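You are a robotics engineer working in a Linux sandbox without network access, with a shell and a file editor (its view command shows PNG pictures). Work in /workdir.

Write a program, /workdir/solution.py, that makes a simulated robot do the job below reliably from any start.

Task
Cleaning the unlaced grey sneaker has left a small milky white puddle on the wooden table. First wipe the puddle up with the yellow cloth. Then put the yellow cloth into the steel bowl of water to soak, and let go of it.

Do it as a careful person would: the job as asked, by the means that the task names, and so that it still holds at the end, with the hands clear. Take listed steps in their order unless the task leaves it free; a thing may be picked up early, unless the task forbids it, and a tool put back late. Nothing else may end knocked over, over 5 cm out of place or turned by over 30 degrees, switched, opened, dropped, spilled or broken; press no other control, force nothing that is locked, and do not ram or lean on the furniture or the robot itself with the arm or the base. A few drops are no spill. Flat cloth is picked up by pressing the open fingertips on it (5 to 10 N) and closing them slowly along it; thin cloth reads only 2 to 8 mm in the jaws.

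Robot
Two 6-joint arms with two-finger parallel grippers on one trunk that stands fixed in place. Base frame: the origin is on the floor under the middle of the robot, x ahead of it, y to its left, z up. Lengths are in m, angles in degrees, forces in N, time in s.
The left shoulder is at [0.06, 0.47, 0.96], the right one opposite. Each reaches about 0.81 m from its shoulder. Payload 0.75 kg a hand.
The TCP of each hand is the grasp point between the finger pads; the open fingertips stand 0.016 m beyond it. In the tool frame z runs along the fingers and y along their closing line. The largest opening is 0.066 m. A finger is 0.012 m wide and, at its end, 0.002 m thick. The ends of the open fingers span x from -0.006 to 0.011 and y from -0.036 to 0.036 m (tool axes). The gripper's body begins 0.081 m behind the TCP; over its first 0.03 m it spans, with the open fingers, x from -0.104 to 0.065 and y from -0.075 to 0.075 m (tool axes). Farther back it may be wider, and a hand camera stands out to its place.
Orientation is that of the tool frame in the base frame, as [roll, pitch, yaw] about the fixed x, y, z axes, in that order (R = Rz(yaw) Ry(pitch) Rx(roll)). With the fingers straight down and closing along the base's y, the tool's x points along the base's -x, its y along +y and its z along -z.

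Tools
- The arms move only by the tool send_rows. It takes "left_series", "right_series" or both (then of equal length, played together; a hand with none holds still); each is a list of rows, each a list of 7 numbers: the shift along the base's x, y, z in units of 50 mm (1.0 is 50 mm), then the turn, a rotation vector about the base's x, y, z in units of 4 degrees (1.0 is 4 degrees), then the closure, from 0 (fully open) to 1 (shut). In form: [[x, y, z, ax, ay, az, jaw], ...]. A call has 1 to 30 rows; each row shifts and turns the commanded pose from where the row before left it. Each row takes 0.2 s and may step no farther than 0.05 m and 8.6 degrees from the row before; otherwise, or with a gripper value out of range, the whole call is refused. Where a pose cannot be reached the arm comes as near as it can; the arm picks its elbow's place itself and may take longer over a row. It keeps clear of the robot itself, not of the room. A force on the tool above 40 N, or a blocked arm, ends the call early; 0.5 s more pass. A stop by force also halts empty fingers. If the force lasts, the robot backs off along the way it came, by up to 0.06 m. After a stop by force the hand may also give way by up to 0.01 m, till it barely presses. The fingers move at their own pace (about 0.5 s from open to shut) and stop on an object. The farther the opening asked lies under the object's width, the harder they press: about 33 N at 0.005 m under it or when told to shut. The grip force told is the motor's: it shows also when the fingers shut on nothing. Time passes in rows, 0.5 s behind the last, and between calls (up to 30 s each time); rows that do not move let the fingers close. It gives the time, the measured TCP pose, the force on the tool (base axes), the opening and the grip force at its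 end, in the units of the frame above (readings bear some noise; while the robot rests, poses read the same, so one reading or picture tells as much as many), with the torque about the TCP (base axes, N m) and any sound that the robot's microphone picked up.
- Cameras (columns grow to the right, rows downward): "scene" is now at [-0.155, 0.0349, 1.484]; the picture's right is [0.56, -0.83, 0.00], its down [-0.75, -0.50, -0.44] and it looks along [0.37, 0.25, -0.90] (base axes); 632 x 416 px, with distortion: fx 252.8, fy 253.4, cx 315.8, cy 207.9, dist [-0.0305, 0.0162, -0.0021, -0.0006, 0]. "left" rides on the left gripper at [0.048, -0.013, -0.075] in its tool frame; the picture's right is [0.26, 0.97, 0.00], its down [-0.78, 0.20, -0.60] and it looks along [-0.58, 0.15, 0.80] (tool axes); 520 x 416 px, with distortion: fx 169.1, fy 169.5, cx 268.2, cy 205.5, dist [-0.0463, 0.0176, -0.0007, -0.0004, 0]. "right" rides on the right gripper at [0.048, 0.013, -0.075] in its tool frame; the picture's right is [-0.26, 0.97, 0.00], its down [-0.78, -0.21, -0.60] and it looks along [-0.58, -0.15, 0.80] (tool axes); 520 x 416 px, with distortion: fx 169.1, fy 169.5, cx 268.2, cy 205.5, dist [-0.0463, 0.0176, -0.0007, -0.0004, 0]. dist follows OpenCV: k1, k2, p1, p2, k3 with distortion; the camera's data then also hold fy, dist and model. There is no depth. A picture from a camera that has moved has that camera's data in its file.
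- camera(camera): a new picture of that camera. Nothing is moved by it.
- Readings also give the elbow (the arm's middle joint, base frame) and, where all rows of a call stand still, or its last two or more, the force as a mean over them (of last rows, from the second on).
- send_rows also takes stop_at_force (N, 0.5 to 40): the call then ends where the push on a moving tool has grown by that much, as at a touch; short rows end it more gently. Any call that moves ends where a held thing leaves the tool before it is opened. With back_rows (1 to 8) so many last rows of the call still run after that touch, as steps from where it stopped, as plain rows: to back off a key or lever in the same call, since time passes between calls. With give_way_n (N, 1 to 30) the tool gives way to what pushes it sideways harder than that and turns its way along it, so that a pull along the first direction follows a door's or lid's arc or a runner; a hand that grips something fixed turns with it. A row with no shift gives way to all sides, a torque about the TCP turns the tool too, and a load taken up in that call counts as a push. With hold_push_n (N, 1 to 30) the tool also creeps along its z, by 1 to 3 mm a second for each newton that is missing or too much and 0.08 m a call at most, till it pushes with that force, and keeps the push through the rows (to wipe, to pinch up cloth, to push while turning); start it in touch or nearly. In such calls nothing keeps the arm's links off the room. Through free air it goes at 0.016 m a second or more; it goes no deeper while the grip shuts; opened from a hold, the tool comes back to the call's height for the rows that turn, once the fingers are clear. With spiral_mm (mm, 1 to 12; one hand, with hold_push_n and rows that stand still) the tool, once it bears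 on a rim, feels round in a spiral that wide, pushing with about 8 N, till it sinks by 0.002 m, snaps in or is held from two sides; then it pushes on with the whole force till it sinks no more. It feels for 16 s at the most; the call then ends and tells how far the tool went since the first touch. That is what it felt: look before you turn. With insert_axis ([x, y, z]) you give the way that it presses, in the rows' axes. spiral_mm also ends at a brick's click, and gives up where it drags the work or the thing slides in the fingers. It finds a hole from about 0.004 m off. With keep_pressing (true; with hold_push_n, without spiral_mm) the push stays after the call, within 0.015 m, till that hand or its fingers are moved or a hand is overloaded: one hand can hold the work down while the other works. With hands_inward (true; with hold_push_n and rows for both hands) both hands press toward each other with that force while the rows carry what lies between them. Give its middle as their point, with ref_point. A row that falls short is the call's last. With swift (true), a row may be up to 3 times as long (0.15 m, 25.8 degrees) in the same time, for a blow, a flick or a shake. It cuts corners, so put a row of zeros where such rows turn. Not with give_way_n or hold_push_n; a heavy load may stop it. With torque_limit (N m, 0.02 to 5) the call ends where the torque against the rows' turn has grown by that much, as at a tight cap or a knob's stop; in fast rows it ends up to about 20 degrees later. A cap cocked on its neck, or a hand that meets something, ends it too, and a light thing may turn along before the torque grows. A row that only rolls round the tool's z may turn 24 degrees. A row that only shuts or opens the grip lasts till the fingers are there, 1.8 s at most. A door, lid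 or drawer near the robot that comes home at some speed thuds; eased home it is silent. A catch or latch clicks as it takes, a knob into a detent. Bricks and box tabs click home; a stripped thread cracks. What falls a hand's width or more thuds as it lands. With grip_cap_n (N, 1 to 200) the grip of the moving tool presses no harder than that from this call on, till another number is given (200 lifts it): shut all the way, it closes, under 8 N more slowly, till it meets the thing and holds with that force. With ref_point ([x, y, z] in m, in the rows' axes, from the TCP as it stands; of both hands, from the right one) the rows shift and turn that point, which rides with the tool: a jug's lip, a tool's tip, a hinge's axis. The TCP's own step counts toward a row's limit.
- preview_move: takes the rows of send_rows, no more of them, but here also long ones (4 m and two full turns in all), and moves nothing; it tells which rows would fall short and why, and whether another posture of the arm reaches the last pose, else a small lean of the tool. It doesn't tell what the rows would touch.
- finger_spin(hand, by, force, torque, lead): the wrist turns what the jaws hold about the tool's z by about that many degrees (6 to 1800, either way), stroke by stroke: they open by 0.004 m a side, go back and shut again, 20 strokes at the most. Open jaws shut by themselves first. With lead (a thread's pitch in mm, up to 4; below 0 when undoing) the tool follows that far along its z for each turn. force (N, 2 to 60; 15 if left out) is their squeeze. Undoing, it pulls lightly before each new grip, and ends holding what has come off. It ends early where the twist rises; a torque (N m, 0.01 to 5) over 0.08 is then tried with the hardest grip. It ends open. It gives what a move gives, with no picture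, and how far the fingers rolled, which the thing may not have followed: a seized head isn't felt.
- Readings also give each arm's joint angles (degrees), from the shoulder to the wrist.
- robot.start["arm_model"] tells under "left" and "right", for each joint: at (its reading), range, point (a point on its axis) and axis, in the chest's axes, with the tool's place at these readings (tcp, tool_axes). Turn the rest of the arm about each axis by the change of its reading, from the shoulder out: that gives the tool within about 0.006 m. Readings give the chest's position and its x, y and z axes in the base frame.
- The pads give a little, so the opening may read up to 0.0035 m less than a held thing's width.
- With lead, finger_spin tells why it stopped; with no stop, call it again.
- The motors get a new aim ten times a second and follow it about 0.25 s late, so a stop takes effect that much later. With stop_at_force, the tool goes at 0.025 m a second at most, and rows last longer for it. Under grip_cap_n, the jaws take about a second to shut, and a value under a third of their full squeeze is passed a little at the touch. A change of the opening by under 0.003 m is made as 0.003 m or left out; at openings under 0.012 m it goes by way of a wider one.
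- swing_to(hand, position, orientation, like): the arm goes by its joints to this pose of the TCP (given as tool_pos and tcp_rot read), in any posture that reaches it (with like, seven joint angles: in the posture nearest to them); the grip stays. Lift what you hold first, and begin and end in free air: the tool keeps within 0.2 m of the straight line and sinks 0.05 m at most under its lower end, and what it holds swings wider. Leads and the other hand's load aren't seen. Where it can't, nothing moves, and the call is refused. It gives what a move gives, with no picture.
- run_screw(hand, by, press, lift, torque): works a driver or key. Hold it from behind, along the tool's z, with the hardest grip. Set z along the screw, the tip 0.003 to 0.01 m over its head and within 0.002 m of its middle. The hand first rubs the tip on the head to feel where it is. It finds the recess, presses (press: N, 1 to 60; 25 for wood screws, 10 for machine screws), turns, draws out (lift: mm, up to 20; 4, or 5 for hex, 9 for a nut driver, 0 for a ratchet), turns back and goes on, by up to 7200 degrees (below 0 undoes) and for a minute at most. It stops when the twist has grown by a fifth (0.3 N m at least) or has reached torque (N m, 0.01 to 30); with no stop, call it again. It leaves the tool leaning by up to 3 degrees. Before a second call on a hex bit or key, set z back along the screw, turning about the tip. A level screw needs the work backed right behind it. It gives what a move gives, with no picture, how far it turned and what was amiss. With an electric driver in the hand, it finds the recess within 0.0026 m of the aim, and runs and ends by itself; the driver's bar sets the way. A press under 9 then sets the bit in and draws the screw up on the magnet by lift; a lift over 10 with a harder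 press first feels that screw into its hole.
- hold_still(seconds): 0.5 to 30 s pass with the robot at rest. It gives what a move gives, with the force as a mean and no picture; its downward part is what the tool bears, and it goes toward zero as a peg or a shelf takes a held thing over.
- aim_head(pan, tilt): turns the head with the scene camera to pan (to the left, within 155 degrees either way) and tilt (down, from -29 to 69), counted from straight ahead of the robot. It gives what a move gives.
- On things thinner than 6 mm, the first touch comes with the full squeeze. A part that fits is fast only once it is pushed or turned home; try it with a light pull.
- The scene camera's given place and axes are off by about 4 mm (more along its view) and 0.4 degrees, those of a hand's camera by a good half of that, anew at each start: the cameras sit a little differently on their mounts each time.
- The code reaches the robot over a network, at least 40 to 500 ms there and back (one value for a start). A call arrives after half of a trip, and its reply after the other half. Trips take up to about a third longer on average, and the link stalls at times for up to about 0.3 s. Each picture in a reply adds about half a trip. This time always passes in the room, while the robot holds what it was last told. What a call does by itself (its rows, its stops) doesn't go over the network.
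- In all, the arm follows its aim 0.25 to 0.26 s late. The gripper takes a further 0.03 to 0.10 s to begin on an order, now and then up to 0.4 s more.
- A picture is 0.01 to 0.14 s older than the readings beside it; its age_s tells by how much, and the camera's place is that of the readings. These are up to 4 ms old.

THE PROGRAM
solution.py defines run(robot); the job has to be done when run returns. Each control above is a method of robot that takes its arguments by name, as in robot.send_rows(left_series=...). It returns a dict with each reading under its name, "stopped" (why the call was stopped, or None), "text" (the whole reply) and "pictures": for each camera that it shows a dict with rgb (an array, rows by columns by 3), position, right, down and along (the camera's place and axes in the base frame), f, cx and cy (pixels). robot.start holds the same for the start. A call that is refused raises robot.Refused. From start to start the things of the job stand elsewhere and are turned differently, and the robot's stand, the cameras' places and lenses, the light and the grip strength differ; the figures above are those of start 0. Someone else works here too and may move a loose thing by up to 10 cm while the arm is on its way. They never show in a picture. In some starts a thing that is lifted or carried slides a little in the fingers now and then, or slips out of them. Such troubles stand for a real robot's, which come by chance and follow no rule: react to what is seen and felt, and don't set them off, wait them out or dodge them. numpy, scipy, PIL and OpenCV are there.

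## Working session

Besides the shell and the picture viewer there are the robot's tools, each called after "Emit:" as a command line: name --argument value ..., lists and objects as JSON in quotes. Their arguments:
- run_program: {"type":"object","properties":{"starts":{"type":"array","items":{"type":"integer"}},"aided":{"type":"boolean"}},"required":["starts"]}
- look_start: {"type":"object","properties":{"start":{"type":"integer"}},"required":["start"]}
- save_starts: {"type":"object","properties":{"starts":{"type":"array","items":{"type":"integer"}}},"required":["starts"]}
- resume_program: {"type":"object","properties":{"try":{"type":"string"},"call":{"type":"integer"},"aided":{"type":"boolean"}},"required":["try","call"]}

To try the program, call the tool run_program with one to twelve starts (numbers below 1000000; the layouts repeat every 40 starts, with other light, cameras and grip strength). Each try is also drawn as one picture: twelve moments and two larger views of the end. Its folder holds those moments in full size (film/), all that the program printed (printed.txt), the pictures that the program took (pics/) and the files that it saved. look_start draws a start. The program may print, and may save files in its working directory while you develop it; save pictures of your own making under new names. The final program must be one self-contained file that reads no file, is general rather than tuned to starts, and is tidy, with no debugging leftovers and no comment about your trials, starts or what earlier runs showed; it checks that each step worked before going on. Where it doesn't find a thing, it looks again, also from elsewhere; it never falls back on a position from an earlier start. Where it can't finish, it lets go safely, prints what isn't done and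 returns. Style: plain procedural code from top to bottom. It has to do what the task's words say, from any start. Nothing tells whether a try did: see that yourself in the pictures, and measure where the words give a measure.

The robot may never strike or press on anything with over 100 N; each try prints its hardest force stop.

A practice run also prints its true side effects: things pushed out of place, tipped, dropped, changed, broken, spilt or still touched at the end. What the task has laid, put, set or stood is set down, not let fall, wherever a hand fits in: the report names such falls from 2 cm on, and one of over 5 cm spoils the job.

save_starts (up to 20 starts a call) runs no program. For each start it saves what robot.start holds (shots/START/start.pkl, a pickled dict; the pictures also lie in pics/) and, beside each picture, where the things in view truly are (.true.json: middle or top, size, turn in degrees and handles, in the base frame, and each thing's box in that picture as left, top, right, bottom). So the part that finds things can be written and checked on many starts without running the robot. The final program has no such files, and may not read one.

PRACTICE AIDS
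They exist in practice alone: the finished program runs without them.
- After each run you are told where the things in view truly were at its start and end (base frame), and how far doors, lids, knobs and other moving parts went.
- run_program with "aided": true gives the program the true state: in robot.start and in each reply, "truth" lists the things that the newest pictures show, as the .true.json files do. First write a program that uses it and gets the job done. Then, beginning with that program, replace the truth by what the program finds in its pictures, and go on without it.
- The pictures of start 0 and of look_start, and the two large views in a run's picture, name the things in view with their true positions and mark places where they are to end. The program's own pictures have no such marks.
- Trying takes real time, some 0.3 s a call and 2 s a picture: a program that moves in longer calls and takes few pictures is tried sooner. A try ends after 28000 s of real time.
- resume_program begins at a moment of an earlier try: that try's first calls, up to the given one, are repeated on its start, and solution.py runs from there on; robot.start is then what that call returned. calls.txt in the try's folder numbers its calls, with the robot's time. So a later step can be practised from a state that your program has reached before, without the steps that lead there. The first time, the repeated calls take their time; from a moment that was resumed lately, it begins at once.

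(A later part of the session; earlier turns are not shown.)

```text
truly, at the end (base frame, m): microfibre cloth middle [0.342, 0.343, 0.793], its own corners [[0.349, 0.339, 0.756], [0.329, 0.354, 0.801], [0.365, 0.413, 0.785], [0.316, 0.308, 0.772]], 20% lying open; steel bowl middle [0.339, 0.359, 0.793], turned 134.0 degrees; shoe stacker middle [0.626, 0.139, 0.824], turned -47.0 degrees; microfibre cloth middle [0.578, 0.299, 0.762], its own corners [[0.567, 0.213, 0.757], [0.542, 0.352, 0.768], [0.644, 0.398, 0.752], [0.498, 0.345, 0.768]], 44% lying open; laced sneaker middle [0.619, 0.133, 0.805], turned 51.0 degrees; horsehair brush middle [0.508, 0.479, 0.771], turned 1.0 degrees
, 0.308, 0.888]]
      TRUE steel bowl [0.339, 0.359, 0.793]   
    find_bowl -> [0.342, 0.356]
26 move<put_cloth_in_bowl t=55.1 p=[0.3447, 0.3554, 0.9] r=[-179.7, 0.2, -150.4] F=[2.1, -0.6, 6.1] w=0.005 g=33.1 j5=57.1  
27 put_cloth_in_bowl camera {'camera': 'scene'}
      TRUE microfibre cloth [0.356, 0.346, 0.847] [[0.411, 0.396, 0.821], [0.275, 0.36, 0.803], [0.31, 0.299, 0.784], [0.419, 0.316, 0.884]] 0.911 [[0.338, 0.32, 0.756], [0.338, 0.354, 0.866], [0.406, 0.392, 0.803], [0.31, 0.299, 0.784]]
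      TRUE steel bowl [0.339, 0.359, 0.793]   
    find_bowl -> [0.342, 0.356]
28 put_cloth_in_bowl t=62.0 p=[0.344, 0.3552, 0.8245] r=[179.7, -0.3, -150.4] F=[7.2, -3.7, 0.7] w=0.005 g=32.8 j5=42.6  
29 move<put_cloth_in_bowl t=63.0 p=[0.3447, 0.3554, 0.8152] r=[-179.4, 0.4, -150.4] F=[2.0, -2.2, 6.4] w=0.005 g=33.2 j5=39.3  
30 set_jaw<put_cloth_in_bowl t=64.8 p=[0.3444, 0.3566, 0.8139] r=[-179.7, 0.5, -150.4] F=[3.4, -0.6, 4.5] w=0.043 g=0.0 j5=39.2  
31 move<rise<put_cloth_in_bowl t=67.4 p=[0.3451, 0.3553, 1.0368] r=[178.8, -1.1, -150.2] F=[0.5, -1.0, -7.6] w=0.043 g=0.0 j5=86.1  
    holds_cloth -> 0.0
32 views<look_for<cloth_is_in_bowl camera {'camera': 'scene'}
      TRUE microfibre cloth [0.342, 0.343, 0.793] [[0.365, 0.413, 0.785], [0.277, 0.363, 0.782], [0.351, 0.279, 0.816], [0.409, 0.324, 0.81]] 0.847 [[0.349, 0.339, 0.756], [0.329, 0.354, 0.801], [0.365, 0.413, 0.785], [0.316, 0.308, 0.772]]
      TRUE steel bowl [0.339, 0.359, 0.793]   
    find_bowl -> [0.342, 0.356]
    find_cloth -> (np.float64(110.4), [0.382, 0.348])
    cloth_and_rim -> [0.0091, 0.0]
    cloth_is_in_bowl -> 1.0
Done: the puddle is wiped up and the cloth is soaking in the bowl.
33  camera {'camera': 'left'}
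      TRUE microfibre cloth [0.342, 0.343, 0.793] [[0.365, 0.413, 0.785], [0.277, 0.363, 0.782], [0.351, 0.279, 0.816], [0.409, 0.324, 0.81]] 0.847 [[0.349, 0.339, 0.756], [0.329, 0.354, 0.801], [0.365, 0.413, 0.785], [0.316, 0.308, 0.772]]
      TRUE steel bowl [0.339, 0.359, 0.793]   
    find_bowl -> [0.34, 0.34]
    cloth_and_rim -> [0.0103, 0.0]
34 move t=69.5 p=[0.252, 0.2066, 0.9906] r=[-179.2, -14.2, -179.5] F=[-8.8, 9.3, -3.5] w=0.043 g=0.0 j5=84.8  
35  camera {'camera': 'left'}
      TRUE microfibre cloth [0.342, 0.343, 0.793] [[0.365, 0.413, 0.785], [0.277, 0.363, 0.782], [0.351, 0.279, 0.816], [0.409, 0.324, 0.81]] 0.847 [[0.349, 0.339, 0.756], [0.329, 0.354, 0.801], [0.365, 0.413, 0.785], [0.316, 0.308, 0.772]]
      TRUE steel bowl [0.339, 0.359, 0.793]

start 9: the program ran to its end; ended at 86 s after 37 calls; force stops 0; side effects: none; picture: runs/010_start9/film.png
truly, at the start (base frame, m): microfibre cloth middle [0.388, 0.047, 0.768], its own corners [[0.248, 0.012, 0.753], [0.348, 0.005, 0.778], [0.493, 0.097, 0.764], [0.365, 0.119, 0.752]], 45% lying open; steel bowl middle [0.403, 0.341, 0.793], turned -46.0 degrees; horsehair brush middle [0.543, 0.444, 0.771], turned 1.0 degrees; unlaced sneaker middle [0.41, 0.594, 0.814], turned 45.0 degrees; bottle cap middle [0.686, 0.659, 0.931], turned -57.0 degrees; microfibre cloth middle [0.613, 0.264, 0.762], its own corners [[0.603, 0.178, 0.757], [0.578, 0.317, 0.768], [0.679, 0.362, 0.752], [0.534, 0.31, 0.768]], 44% lying open; shoe cleaner bottle middle [0.686, 0.659, 0.844], turned -57.0 degrees; shoe stacker middle [0.789, 0.426, 0.824], turned -44.0 degrees; wooden block brush middle [0.343, 0.757, 0.772], turned 43.0 degrees; shoelace middle [0.183, 0.656, 0.752]
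truly, at the end (base frame, m): microfibre cloth middle [0.406, 0.346, 0.789], its own corners [[0.373, 0.344, 0.755], [0.479, 0.365, 0.836], [0.427, 0.342, 0.757], [0.345, 0.302, 0.793]], 18% lying open; steel bowl middle [0.403, 0.341, 0.793], turned -46.0 degrees; microfibre cloth middle [0.613, 0.264, 0.762], its own corners [[0.603, 0.178, 0.757], [0.578, 0.317, 0.768], [0.679, 0.362, 0.752], [0.534, 0.31, 0.768]], 44% lying open; horsehair brush middle [0.543, 0.444, 0.771], turned 1.0 degrees; shoe stacker middle [0.662, 0.104, 0.824], turned -47.0 degrees
17]]
      TRUE steel bowl [0.403, 0.341, 0.793]   
    find_bowl -> [0.408, 0.348]
28 move<put_cloth_in_bowl t=66.8 p=[0.4066, 0.3513, 0.91] r=[-178.7, 1.4, -149.8] F=[3.3, -1.8, 6.2] w=0.0046 g=21.1 j5=60.0  
29 put_cloth_in_bowl camera {'camera': 'scene'}
      TRUE microfibre cloth [0.401, 0.351, 0.849] [[0.474, 0.37, 0.829], [0.419, 0.432, 0.879], [0.308, 0.296, 0.809], [0.355, 0.262, 0.837]] 0.917 [[0.374, 0.338, 0.756], [0.457, 0.338, 0.881], [0.426, 0.334, 0.764], [0.308, 0.286, 0.8]]
      TRUE steel bowl [0.403, 0.341, 0.793]   
    find_bowl -> [0.408, 0.348]
30 put_cloth_in_bowl t=73.7 p=[0.4055, 0.3531, 0.8353] r=[-179.2, 0.9, -149.7] F=[8.8, -3.2, 0.8] w=0.0046 g=20.9 j5=47.3  
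31 move<put_cloth_in_bowl t=74.9 p=[0.4065, 0.3521, 0.8125] r=[-179.9, 0.0, -149.8] F=[-11.7, 4.6, 3.7] w=0.0046 g=21.2 j5=44.9  
32 set_jaw<put_cloth_in_bowl t=81.3 p=[0.408, 0.3514, 0.8122] r=[-179.9, 0.3, -149.7] F=[-9.6, 4.3, 2.5] w=0.0427 g=0.0 j5=44.7  
33 move<rise<put_cloth_in_bowl t=83.9 p=[0.4098, 0.3504, 1.0351] r=[178.8, -0.9, -149.7] F=[-0.5, -0.4, -10.0] w=0.0427 g=0.1 j5=87.4  
    holds_cloth -> 0.0
34 views<look_for<cloth_is_in_bowl camera {'camera': 'scene'}
      TRUE microfibre cloth [0.406, 0.346, 0.789] [[0.481, 0.364, 0.824], [0.398, 0.412, 0.791], [0.345, 0.302, 0.793], [0.406, 0.272, 0.787]] 0.836 [[0.373, 0.344, 0.755], [0.479, 0.365, 0.836], [0.427, 0.342, 0.757], [0.345, 0.302, 0.793]]
      TRUE steel bowl [0.403, 0.341, 0.793]   
    find_bowl -> [0.408, 0.348]
    find_cloth -> (np.float64(164.4), [0.454, 0.391])
    cloth_and_rim -> [0.0135, 0.0]
    cloth_is_in_bowl -> 1.0
Done: the puddle is wiped up and the cloth is soaking in the bowl.
35  camera {'camera': 'left'}
      TRUE microfibre cloth [0.406, 0.346, 0.789] [[0.481, 0.364, 0.824], [0.398, 0.412, 0.791], [0.345, 0.302, 0.793], [0.406, 0.272, 0.787]] 0.836 [[0.373, 0.344, 0.755], [0.479, 0.365, 0.836], [0.427, 0.342, 0.757], [0.345, 0.302, 0.793]]
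      TRUE steel bowl [0.403, 0.341, 0.793]   
    find_bowl -> [0.406, 0.332]
    cloth_and_rim -> [0.0123, 0.0]
36 move t=86.2 p=[0.254, 0.2, 0.9972] r=[-178.4, -13.8, -179.4] F=[0.9, -1.0, 5.3] w=0.0427 g=0.1 j5=85.1  
37  camera {'camera': 'left'}
      TRUE microfibre cloth [0.406, 0.346, 0.789] [[0.481, 0.364, 0.824], [0.398, 0.412, 0.791], [0.345, 0.302, 0.793], [0.406, 0.272, 0.787]] 0.836 [[0.373, 0.344, 0.755], [0.479, 0.365, 0.836], [0.427, 0.342, 0.757], [0.345, 0.302, 0.793]]
      TRUE steel bowl [0.403, 0.341, 0.793]

start 10: the program ran to its end; ended at 84 s after 37 calls; force stops 0; side effects: none; picture: runs/010_start10/film.png
truly, at the start (base frame, m): microfibre cloth middle [0.352, 0.082, 0.768], its own corners [[0.213, 0.048, 0.753], [0.313, 0.041, 0.778], [0.458, 0.132, 0.764], [0.329, 0.154, 0.752]], 45% lying open; steel bowl middle [0.369, 0.371, 0.793], turned 135.0 degrees; shoe stacker middle [0.626, 0.139, 0.824], turned -46.0 degrees; horsehair brush middle [0.508, 0.48, 0.771], turned 1.0 degrees; laced sneaker middle [0.619, 0.134, 0.805], turned 51.0 degrees; unlaced sneaker middle [0.374, 0.63, 0.814], turned 45.0 degrees
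truly, at the end (base frame, m): microfibre cloth middle [0.366, 0.356, 0.793], its own corners [[0.338, 0.395, 0.756], [0.325, 0.349, 0.769], [0.417, 0.395, 0.768], [0.332, 0.318, 0.781]], 17% lying open; steel bowl middle [0.369, 0.371, 0.793], turned 135.0 degrees; shoe stacker middle [0.626, 0.139, 0.824], turned -46.0 degrees; microfibre cloth middle [0.578, 0.299, 0.762], its own corners [[0.567, 0.213, 0.757], [0.542, 0.352, 0.768], [0.644, 0.398, 0.752], [0.498, 0.345, 0.768]], 44% lying open; laced sneaker middle [0.619, 0.134, 0.805], turned 51.0 degrees; horsehair brush middle [0.508, 0.48, 0.771], turned 1.0 degrees
3, 0.917]]
      TRUE steel bowl [0.369, 0.371, 0.793]   
    find_bowl -> [0.372, 0.372]
28 move<put_cloth_in_bowl t=68.8 p=[0.3696, 0.3731, 0.9059] r=[-179.3, 1.3, -177.0] F=[2.4, 0.0, 5.6] w=0.006 g=14.4 j5=57.7  
29 put_cloth_in_bowl camera {'camera': 'scene'}
      TRUE microfibre cloth [0.375, 0.366, 0.851] [[0.366, 0.436, 0.803], [0.296, 0.375, 0.797], [0.36, 0.301, 0.88], [0.454, 0.382, 0.841]] 0.917 [[0.352, 0.362, 0.769], [0.357, 0.325, 0.866], [0.42, 0.398, 0.775], [0.312, 0.328, 0.793]]
      TRUE steel bowl [0.369, 0.371, 0.793]   
    find_bowl -> [0.372, 0.372]
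30 put_cloth_in_bowl t=75.8 p=[0.3679, 0.3721, 0.8325] r=[-180.0, 0.7, -177.0] F=[6.6, -2.8, 1.6] w=0.006 g=13.6 j5=44.1  
31 move<put_cloth_in_bowl t=76.8 p=[0.37, 0.3737, 0.8129] r=[-180.0, 0.3, -177.2] F=[-4.3, 0.1, 5.3] w=0.006 g=14.0 j5=40.9  
32 set_jaw<put_cloth_in_bowl t=78.5 p=[0.3719, 0.3734, 0.8121] r=[-179.8, 0.7, -177.3] F=[0.5, -1.5, 4.8] w=0.0432 g=0.1 j5=40.3  
33 move<rise<put_cloth_in_bowl t=81.2 p=[0.3739, 0.3724, 1.0369] r=[179.3, -1.8, -177.2] F=[0.6, 0.7, -7.5] w=0.0432 g=0.1 j5=86.8  
    holds_cloth -> 0.0
34 views<look_for<cloth_is_in_bowl camera {'camera': 'scene'}
      TRUE microfibre cloth [0.366, 0.356, 0.793] [[0.397, 0.422, 0.775], [0.305, 0.352, 0.803], [0.361, 0.291, 0.819], [0.429, 0.331, 0.797]] 0.854 [[0.338, 0.395, 0.756], [0.325, 0.349, 0.769], [0.417, 0.395, 0.768], [0.332, 0.318, 0.781]]
      TRUE steel bowl [0.369, 0.371, 0.793]   
    find_bowl -> [0.372, 0.372]
    find_cloth -> (np.float64(99.5), [0.397, 0.369])
    cloth_and_rim -> [0.0082, 0.0]
    cloth_is_in_bowl -> 1.0
Done: the puddle is wiped up and the cloth is soaking in the bowl.
35  camera {'camera': 'left'}
      TRUE microfibre cloth [0.366, 0.356, 0.793] [[0.397, 0.422, 0.775], [0.305, 0.352, 0.803], [0.361, 0.291, 0.819], [0.429, 0.331, 0.797]] 0.854 [[0.338, 0.395, 0.756], [0.325, 0.349, 0.769], [0.417, 0.395, 0.768], [0.332, 0.318, 0.781]]
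      TRUE steel bowl [0.369, 0.371, 0.793]   
    find_bowl -> [0.368, 0.352]
    cloth_and_rim -> [0.0095, 0.0]
36 move t=83.5 p=[0.25, 0.2066, 0.9899] r=[179.9, -13.2, -179.8] F=[-7.2, 9.7, -3.5] w=0.0432 g=0.0 j5=84.6  
37  camera {'camera': 'left'}
      TRUE microfibre cloth [0.366, 0.356, 0.793] [[0.397, 0.422, 0.775], [0.305, 0.352, 0.803], [0.361, 0.291, 0.819], [0.429, 0.331, 0.797]] 0.854 [[0.338, 0.395, 0.756], [0.325, 0.349, 0.769], [0.417, 0.395, 0.768], [0.332, 0.318, 0.781]]
      TRUE steel bowl [0.369, 0.371, 0.793]

start 11: the program ran to its end; ended at 76 s after 37 calls; force stops 0; side effects: none; picture: runs/010_start11/film.png
truly, at the start (base frame, m): microfibre cloth middle [0.423, 0.011, 0.768], its own corners [[0.283, -0.023, 0.753], [0.383, -0.03, 0.778], [0.528, 0.062, 0.764], [0.4, 0.084, 0.752]], 45% lying open; steel bowl middle [0.443, 0.313, 0.793], turned 140.0 degrees; shoe stacker middle [0.697, 0.068, 0.824], turned -47.0 degrees
truly, at the end (base frame, m): microfibre cloth middle [0.456, 0.314, 0.792], its own corners [[0.438, 0.312, 0.762], [0.467, 0.256, 0.797], [0.432, 0.331, 0.756], [0.399, 0.288, 0.788]], 18% lying open; steel bowl middle [0.443, 0.313, 0.793], turned 140.0 degrees; horsehair brush middle [0.578, 0.409, 0.771], turned 1.0 degrees
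, 0.901]]
      TRUE steel bowl [0.443, 0.313, 0.793]   
    find_bowl -> [0.45, 0.326]
28 move<put_cloth_in_bowl t=61.3 p=[0.4486, 0.3276, 0.914] r=[-178.4, 1.5, -149.6] F=[1.4, -0.7, 6.5] w=0.0053 g=26.9 j5=63.8  
29 put_cloth_in_bowl camera {'camera': 'scene'}
      TRUE microfibre cloth [0.449, 0.326, 0.852] [[0.501, 0.394, 0.885], [0.376, 0.354, 0.823], [0.375, 0.288, 0.796], [0.482, 0.275, 0.853]] 0.919 [[0.409, 0.271, 0.771], [0.476, 0.297, 0.863], [0.461, 0.341, 0.758], [0.375, 0.288, 0.796]]
      TRUE steel bowl [0.443, 0.313, 0.793]   
    find_bowl -> [0.45, 0.326]
30 put_cloth_in_bowl t=68.0 p=[0.4476, 0.3281, 0.8364] r=[-179.2, 0.9, -149.8] F=[8.9, -3.4, 1.3] w=0.0053 g=26.9 j5=52.0  
31 move<put_cloth_in_bowl t=69.2 p=[0.4485, 0.3267, 0.8143] r=[-179.5, 0.3, -149.6] F=[-11.4, 3.4, 3.8] w=0.0053 g=26.9 j5=49.7  
32 set_jaw<put_cloth_in_bowl t=71.6 p=[0.4479, 0.3274, 0.8141] r=[-179.8, 0.2, -149.7] F=[0.7, -0.8, 0.4] w=0.0432 g=0.1 j5=49.9  
33 move<rise<put_cloth_in_bowl t=74.3 p=[0.456, 0.3257, 1.0351] r=[178.9, -0.9, -149.6] F=[-0.4, 1.4, -6.9] w=0.0432 g=0.1 j5=90.8  
    holds_cloth -> 0.0
34 views<look_for<cloth_is_in_bowl camera {'camera': 'scene'}
      TRUE microfibre cloth [0.456, 0.314, 0.792] [[0.51, 0.359, 0.817], [0.485, 0.38, 0.814], [0.395, 0.303, 0.768], [0.463, 0.239, 0.814]] 0.85 [[0.438, 0.312, 0.762], [0.467, 0.256, 0.797], [0.432, 0.331, 0.756], [0.399, 0.288, 0.788]]
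      TRUE steel bowl [0.443, 0.313, 0.793]   
    find_bowl -> [0.45, 0.326]
    find_cloth -> (np.float64(175.8), [0.51, 0.345])
    cloth_and_rim -> [0.0152, 0.0]
    cloth_is_in_bowl -> 1.0
Done: the puddle is wiped up and the cloth is soaking in the bowl.
35  camera {'camera': 'left'}
      TRUE microfibre cloth [0.456, 0.314, 0.792] [[0.51, 0.359, 0.817], [0.485, 0.38, 0.814], [0.395, 0.303, 0.768], [0.463, 0.239, 0.814]] 0.85 [[0.438, 0.312, 0.762], [0.467, 0.256, 0.797], [0.432, 0.331, 0.756], [0.399, 0.288, 0.788]]
      TRUE steel bowl [0.443, 0.313, 0.793]   
    find_bowl -> [0.434, 0.314]
    cloth_and_rim -> [0.0127, 0.0]
36 move t=76.4 p=[0.2509, 0.2012, 0.9882] r=[-179.7, -14.6, -179.1] F=[11.4, -12.1, 2.2] w=0.0432 g=0.0 j5=85.0  
37  camera {'camera': 'left'}
      TRUE microfibre cloth [0.456, 0.314, 0.792] [[0.51, 0.359, 0.817], [0.485, 0.38, 0.814], [0.395, 0.303, 0.768], [0.463, 0.239, 0.814]] 0.85 [[0.438, 0.312, 0.762], [0.467, 0.256, 0.797], [0.432, 0.331, 0.756], [0.399, 0.288, 0.788]]
      TRUE steel bowl [0.443, 0.313, 0.793]

start 12: the program ran to its end; ended at 90 s after 38 calls; force stops 0; side effects: none; picture: runs/010_start12/film.png
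truly, at the start (base frame, m): microfibre cloth middle [0.423, 0.011, 0.768], its own corners [[0.283, -0.023, 0.753], [0.383, -0.03, 0.778], [0.528, 0.062, 0.764], [0.4, 0.084, 0.752]], 45% lying open; steel bowl middle [0.437, 0.317, 0.793], turned -48.0 degrees; shoe stacker middle [0.697, 0.068, 0.824], turned -47.0 degrees; laced sneaker middle [0.69, 0.063, 0.805], turned 51.0 degrees
truly, at the end (base frame, m): microfibre cloth middle [0.42, 0.311, 0.789], its own corners [[0.407, 0.28, 0.773], [0.484, 0.312, 0.821], [0.448, 0.305, 0.757], [0.426, 0.243, 0.803]], 17% lying open; steel bowl middle [0.437, 0.317, 0.793], turned -48.0 degrees; horsehair brush middle [0.578, 0.409, 0.771], turned 1.0 degrees
 0.939]]
      TRUE steel bowl [0.437, 0.317, 0.793]   
    find_bowl -> [0.424, 0.314]
29 move<put_cloth_in_bowl t=69.9 p=[0.4252, 0.3129, 0.9083] r=[-178.9, 0.7, -149.7] F=[3.9, -0.8, 5.5] w=0.0048 g=7.5 j5=62.7  
30 put_cloth_in_bowl camera {'camera': 'scene'}
      TRUE microfibre cloth [0.416, 0.312, 0.845] [[0.473, 0.365, 0.829], [0.322, 0.313, 0.82], [0.333, 0.246, 0.804], [0.506, 0.331, 0.831]] 0.923 [[0.388, 0.287, 0.788], [0.48, 0.324, 0.892], [0.439, 0.311, 0.758], [0.333, 0.246, 0.804]]
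      TRUE steel bowl [0.437, 0.317, 0.793]   
    find_bowl -> [0.424, 0.314]
31 put_cloth_in_bowl t=76.6 p=[0.4222, 0.3115, 0.8322] r=[-179.7, 0.3, -149.8] F=[10.1, -5.3, 0.6] w=0.0048 g=7.9 j5=50.7  
32 move<put_cloth_in_bowl t=77.6 p=[0.4273, 0.3133, 0.8171] r=[-179.0, 0.9, -149.8] F=[3.3, -2.1, 5.8] w=0.0048 g=7.8 j5=47.4  
33 set_jaw<put_cloth_in_bowl t=84.9 p=[0.4267, 0.3136, 0.8161] r=[-179.0, 0.9, -149.8] F=[1.7, -2.0, 1.4] w=0.0427 g=0.1 j5=47.1  
34 move<rise<put_cloth_in_bowl t=87.5 p=[0.4271, 0.3151, 1.0318] r=[178.3, -1.2, -149.8] F=[-0.8, -0.5, -8.5] w=0.0427 g=0.0 j5=89.2  
    holds_cloth -> 0.0
35 views<look_for<cloth_is_in_bowl camera {'camera': 'scene'}
      TRUE microfibre cloth [0.42, 0.311, 0.789] [[0.494, 0.325, 0.797], [0.421, 0.37, 0.775], [0.364, 0.312, 0.802], [0.426, 0.243, 0.803]] 0.846 [[0.407, 0.28, 0.773], [0.484, 0.312, 0.821], [0.448, 0.305, 0.757], [0.426, 0.243, 0.803]]
      TRUE steel bowl [0.437, 0.317, 0.793]   
    find_bowl -> [0.424, 0.314]
    find_cloth -> (np.float64(77.1), [0.438, 0.318])
    cloth_and_rim -> [0.0064, 0.0]
    cloth_is_in_bowl -> 1.0
Done: the puddle is wiped up and the cloth is soaking in the bowl.
36  camera {'camera': 'left'}
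      TRUE microfibre cloth [0.42, 0.311, 0.789] [[0.494, 0.325, 0.797], [0.421, 0.37, 0.775], [0.364, 0.312, 0.802], [0.426, 0.243, 0.803]] 0.846 [[0.407, 0.28, 0.773], [0.484, 0.312, 0.821], [0.448, 0.305, 0.757], [0.426, 0.243, 0.803]]
      TRUE steel bowl [0.437, 0.317, 0.793]   
    find_bowl -> [0.432, 0.314]
    cloth_and_rim -> [0.0109, 0.0]
37 move t=89.5 p=[0.2535, 0.2013, 0.9901] r=[-179.7, -14.8, -178.9] F=[10.9, -10.0, 3.4] w=0.0427 g=0.1 j5=85.5  
38  camera {'camera': 'left'}
      TRUE microfibre cloth [0.42, 0.311, 0.789] [[0.494, 0.325, 0.797], [0.421, 0.37, 0.775], [0.364, 0.312, 0.802], [0.426, 0.243, 0.803]] 0.846 [[0.407, 0.28, 0.773], [0.484, 0.312, 0.821], [0.448, 0.305, 0.757], [0.426, 0.243, 0.803]]
      TRUE steel bowl [0.437, 0.317, 0.793]

start 14: the program ran to its end; ended at 80 s after 37 calls; force stops 0; side effects: none; picture: runs/010_start14/film.png
truly, at the start (base frame, m): microfibre cloth middle [0.388, 0.047, 0.768], its own corners [[0.248, 0.012, 0.753], [0.348, 0.005, 0.778], [0.493, 0.097, 0.764], [0.365, 0.119, 0.752]], 45% lying open; steel bowl middle [0.397, 0.325, 0.793], turned -132.0 degrees; horsehair brush middle [0.543, 0.444, 0.771], turned 1.0 degrees; unlaced sneaker middle [0.41, 0.594, 0.814], turned 45.0 degrees; shoe stacker middle [0.662, 0.104, 0.824], turned -47.0 degrees; bottle cap middle [0.686, 0.659, 0.931], turned -57.0 degrees; laced sneaker middle [0.654, 0.098, 0.805], turned 51.0 degrees; microfibre cloth middle [0.613, 0.264, 0.762], its own corners [[0.603, 0.178, 0.757], [0.578, 0.317, 0.768], [0.679, 0.362, 0.752], [0.534, 0.31, 0.768]], 44% lying open
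truly, at the end (base frame, m): microfibre cloth middle [0.405, 0.322, 0.793], its own corners [[0.389, 0.295, 0.756], [0.425, 0.284, 0.767], [0.372, 0.366, 0.764], [0.355, 0.276, 0.816]], 20% lying open; steel bowl middle [0.397, 0.325, 0.793], turned -132.0 degrees; microfibre cloth middle [0.613, 0.264, 0.762], its own corners [[0.603, 0.178, 0.757], [0.578, 0.317, 0.768], [0.679, 0.362, 0.752], [0.534, 0.31, 0.768]], 44% lying open; horsehair brush middle [0.543, 0.444, 0.771], turned 1.0 degrees; shoe stacker middle [0.662, 0.104, 0.824], turned -47.0 degrees
 0.937]]
      TRUE steel bowl [0.397, 0.325, 0.793]   
    find_bowl -> [0.392, 0.318]
28 move<put_cloth_in_bowl t=64.5 p=[0.3922, 0.32, 0.9091] r=[-178.6, 1.1, -149.9] F=[1.7, -0.9, 5.8] w=0.0058 g=16.6 j5=59.9  
29 put_cloth_in_bowl camera {'camera': 'scene'}
      TRUE microfibre cloth [0.396, 0.317, 0.856] [[0.474, 0.34, 0.885], [0.437, 0.406, 0.843], [0.303, 0.293, 0.831], [0.351, 0.246, 0.837]] 0.923 [[0.363, 0.268, 0.786], [0.403, 0.283, 0.84], [0.4, 0.392, 0.785], [0.309, 0.249, 0.809]]
      TRUE steel bowl [0.397, 0.325, 0.793]   
    find_bowl -> [0.392, 0.318]
30 put_cloth_in_bowl t=71.3 p=[0.3913, 0.3205, 0.8342] r=[-179.3, 0.8, -149.8] F=[7.0, -5.0, 2.0] w=0.0058 g=15.8 j5=47.2  
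31 move<put_cloth_in_bowl t=72.6 p=[0.3905, 0.3198, 0.8127] r=[180.0, 0.0, -150.0] F=[-10.2, 2.8, 3.1] w=0.0058 g=15.9 j5=44.8  
32 set_jaw<put_cloth_in_bowl t=74.4 p=[0.3916, 0.3202, 0.8118] r=[-179.9, 0.0, -149.7] F=[-6.0, 4.0, 3.1] w=0.0429 g=0.1 j5=44.6  
33 move<rise<put_cloth_in_bowl t=77.1 p=[0.3961, 0.3177, 1.0355] r=[178.9, -0.8, -149.7] F=[1.1, 0.6, -8.0] w=0.0429 g=0.1 j5=87.2  
    holds_cloth -> 0.0
34 views<look_for<cloth_is_in_bowl camera {'camera': 'scene'}
      TRUE microfibre cloth [0.405, 0.322, 0.793] [[0.479, 0.335, 0.823], [0.414, 0.392, 0.802], [0.335, 0.294, 0.79], [0.413, 0.255, 0.795]] 0.845 [[0.389, 0.295, 0.756], [0.425, 0.284, 0.767], [0.372, 0.366, 0.764], [0.355, 0.276, 0.816]]
      TRUE steel bowl [0.397, 0.325, 0.793]   
    find_bowl -> [0.392, 0.318]
    find_cloth -> (np.float64(179.0), [0.451, 0.342])
    cloth_and_rim -> [0.0147, 0.0]
    cloth_is_in_bowl -> 1.0
Done: the puddle is wiped up and the cloth is soaking in the bowl.
35  camera {'camera': 'left'}
      TRUE microfibre cloth [0.405, 0.322, 0.793] [[0.479, 0.335, 0.823], [0.414, 0.392, 0.802], [0.335, 0.294, 0.79], [0.413, 0.255, 0.795]] 0.845 [[0.389, 0.295, 0.756], [0.425, 0.284, 0.767], [0.372, 0.366, 0.764], [0.355, 0.276, 0.816]]
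      TRUE steel bowl [0.397, 0.325, 0.793]   
    find_bowl -> [0.402, 0.324]
    cloth_and_rim -> [0.0105, 0.0]
36 move t=79.3 p=[0.252, 0.2024, 0.9976] r=[-178.7, -13.7, -179.0] F=[1.1, -0.6, 5.9] w=0.0429 g=0.0 j5=85.2  
37  camera {'camera': 'left'}
      TRUE microfibre cloth [0.405, 0.322, 0.793] [[0.479, 0.335, 0.823], [0.414, 0.392, 0.802], [0.335, 0.294, 0.79], [0.413, 0.255, 0.795]] 0.845 [[0.389, 0.295, 0.756], [0.425, 0.284, 0.767], [0.372, 0.366, 0.764], [0.355, 0.276, 0.816]]
      TRUE steel bowl [0.397, 0.325, 0.793]
```

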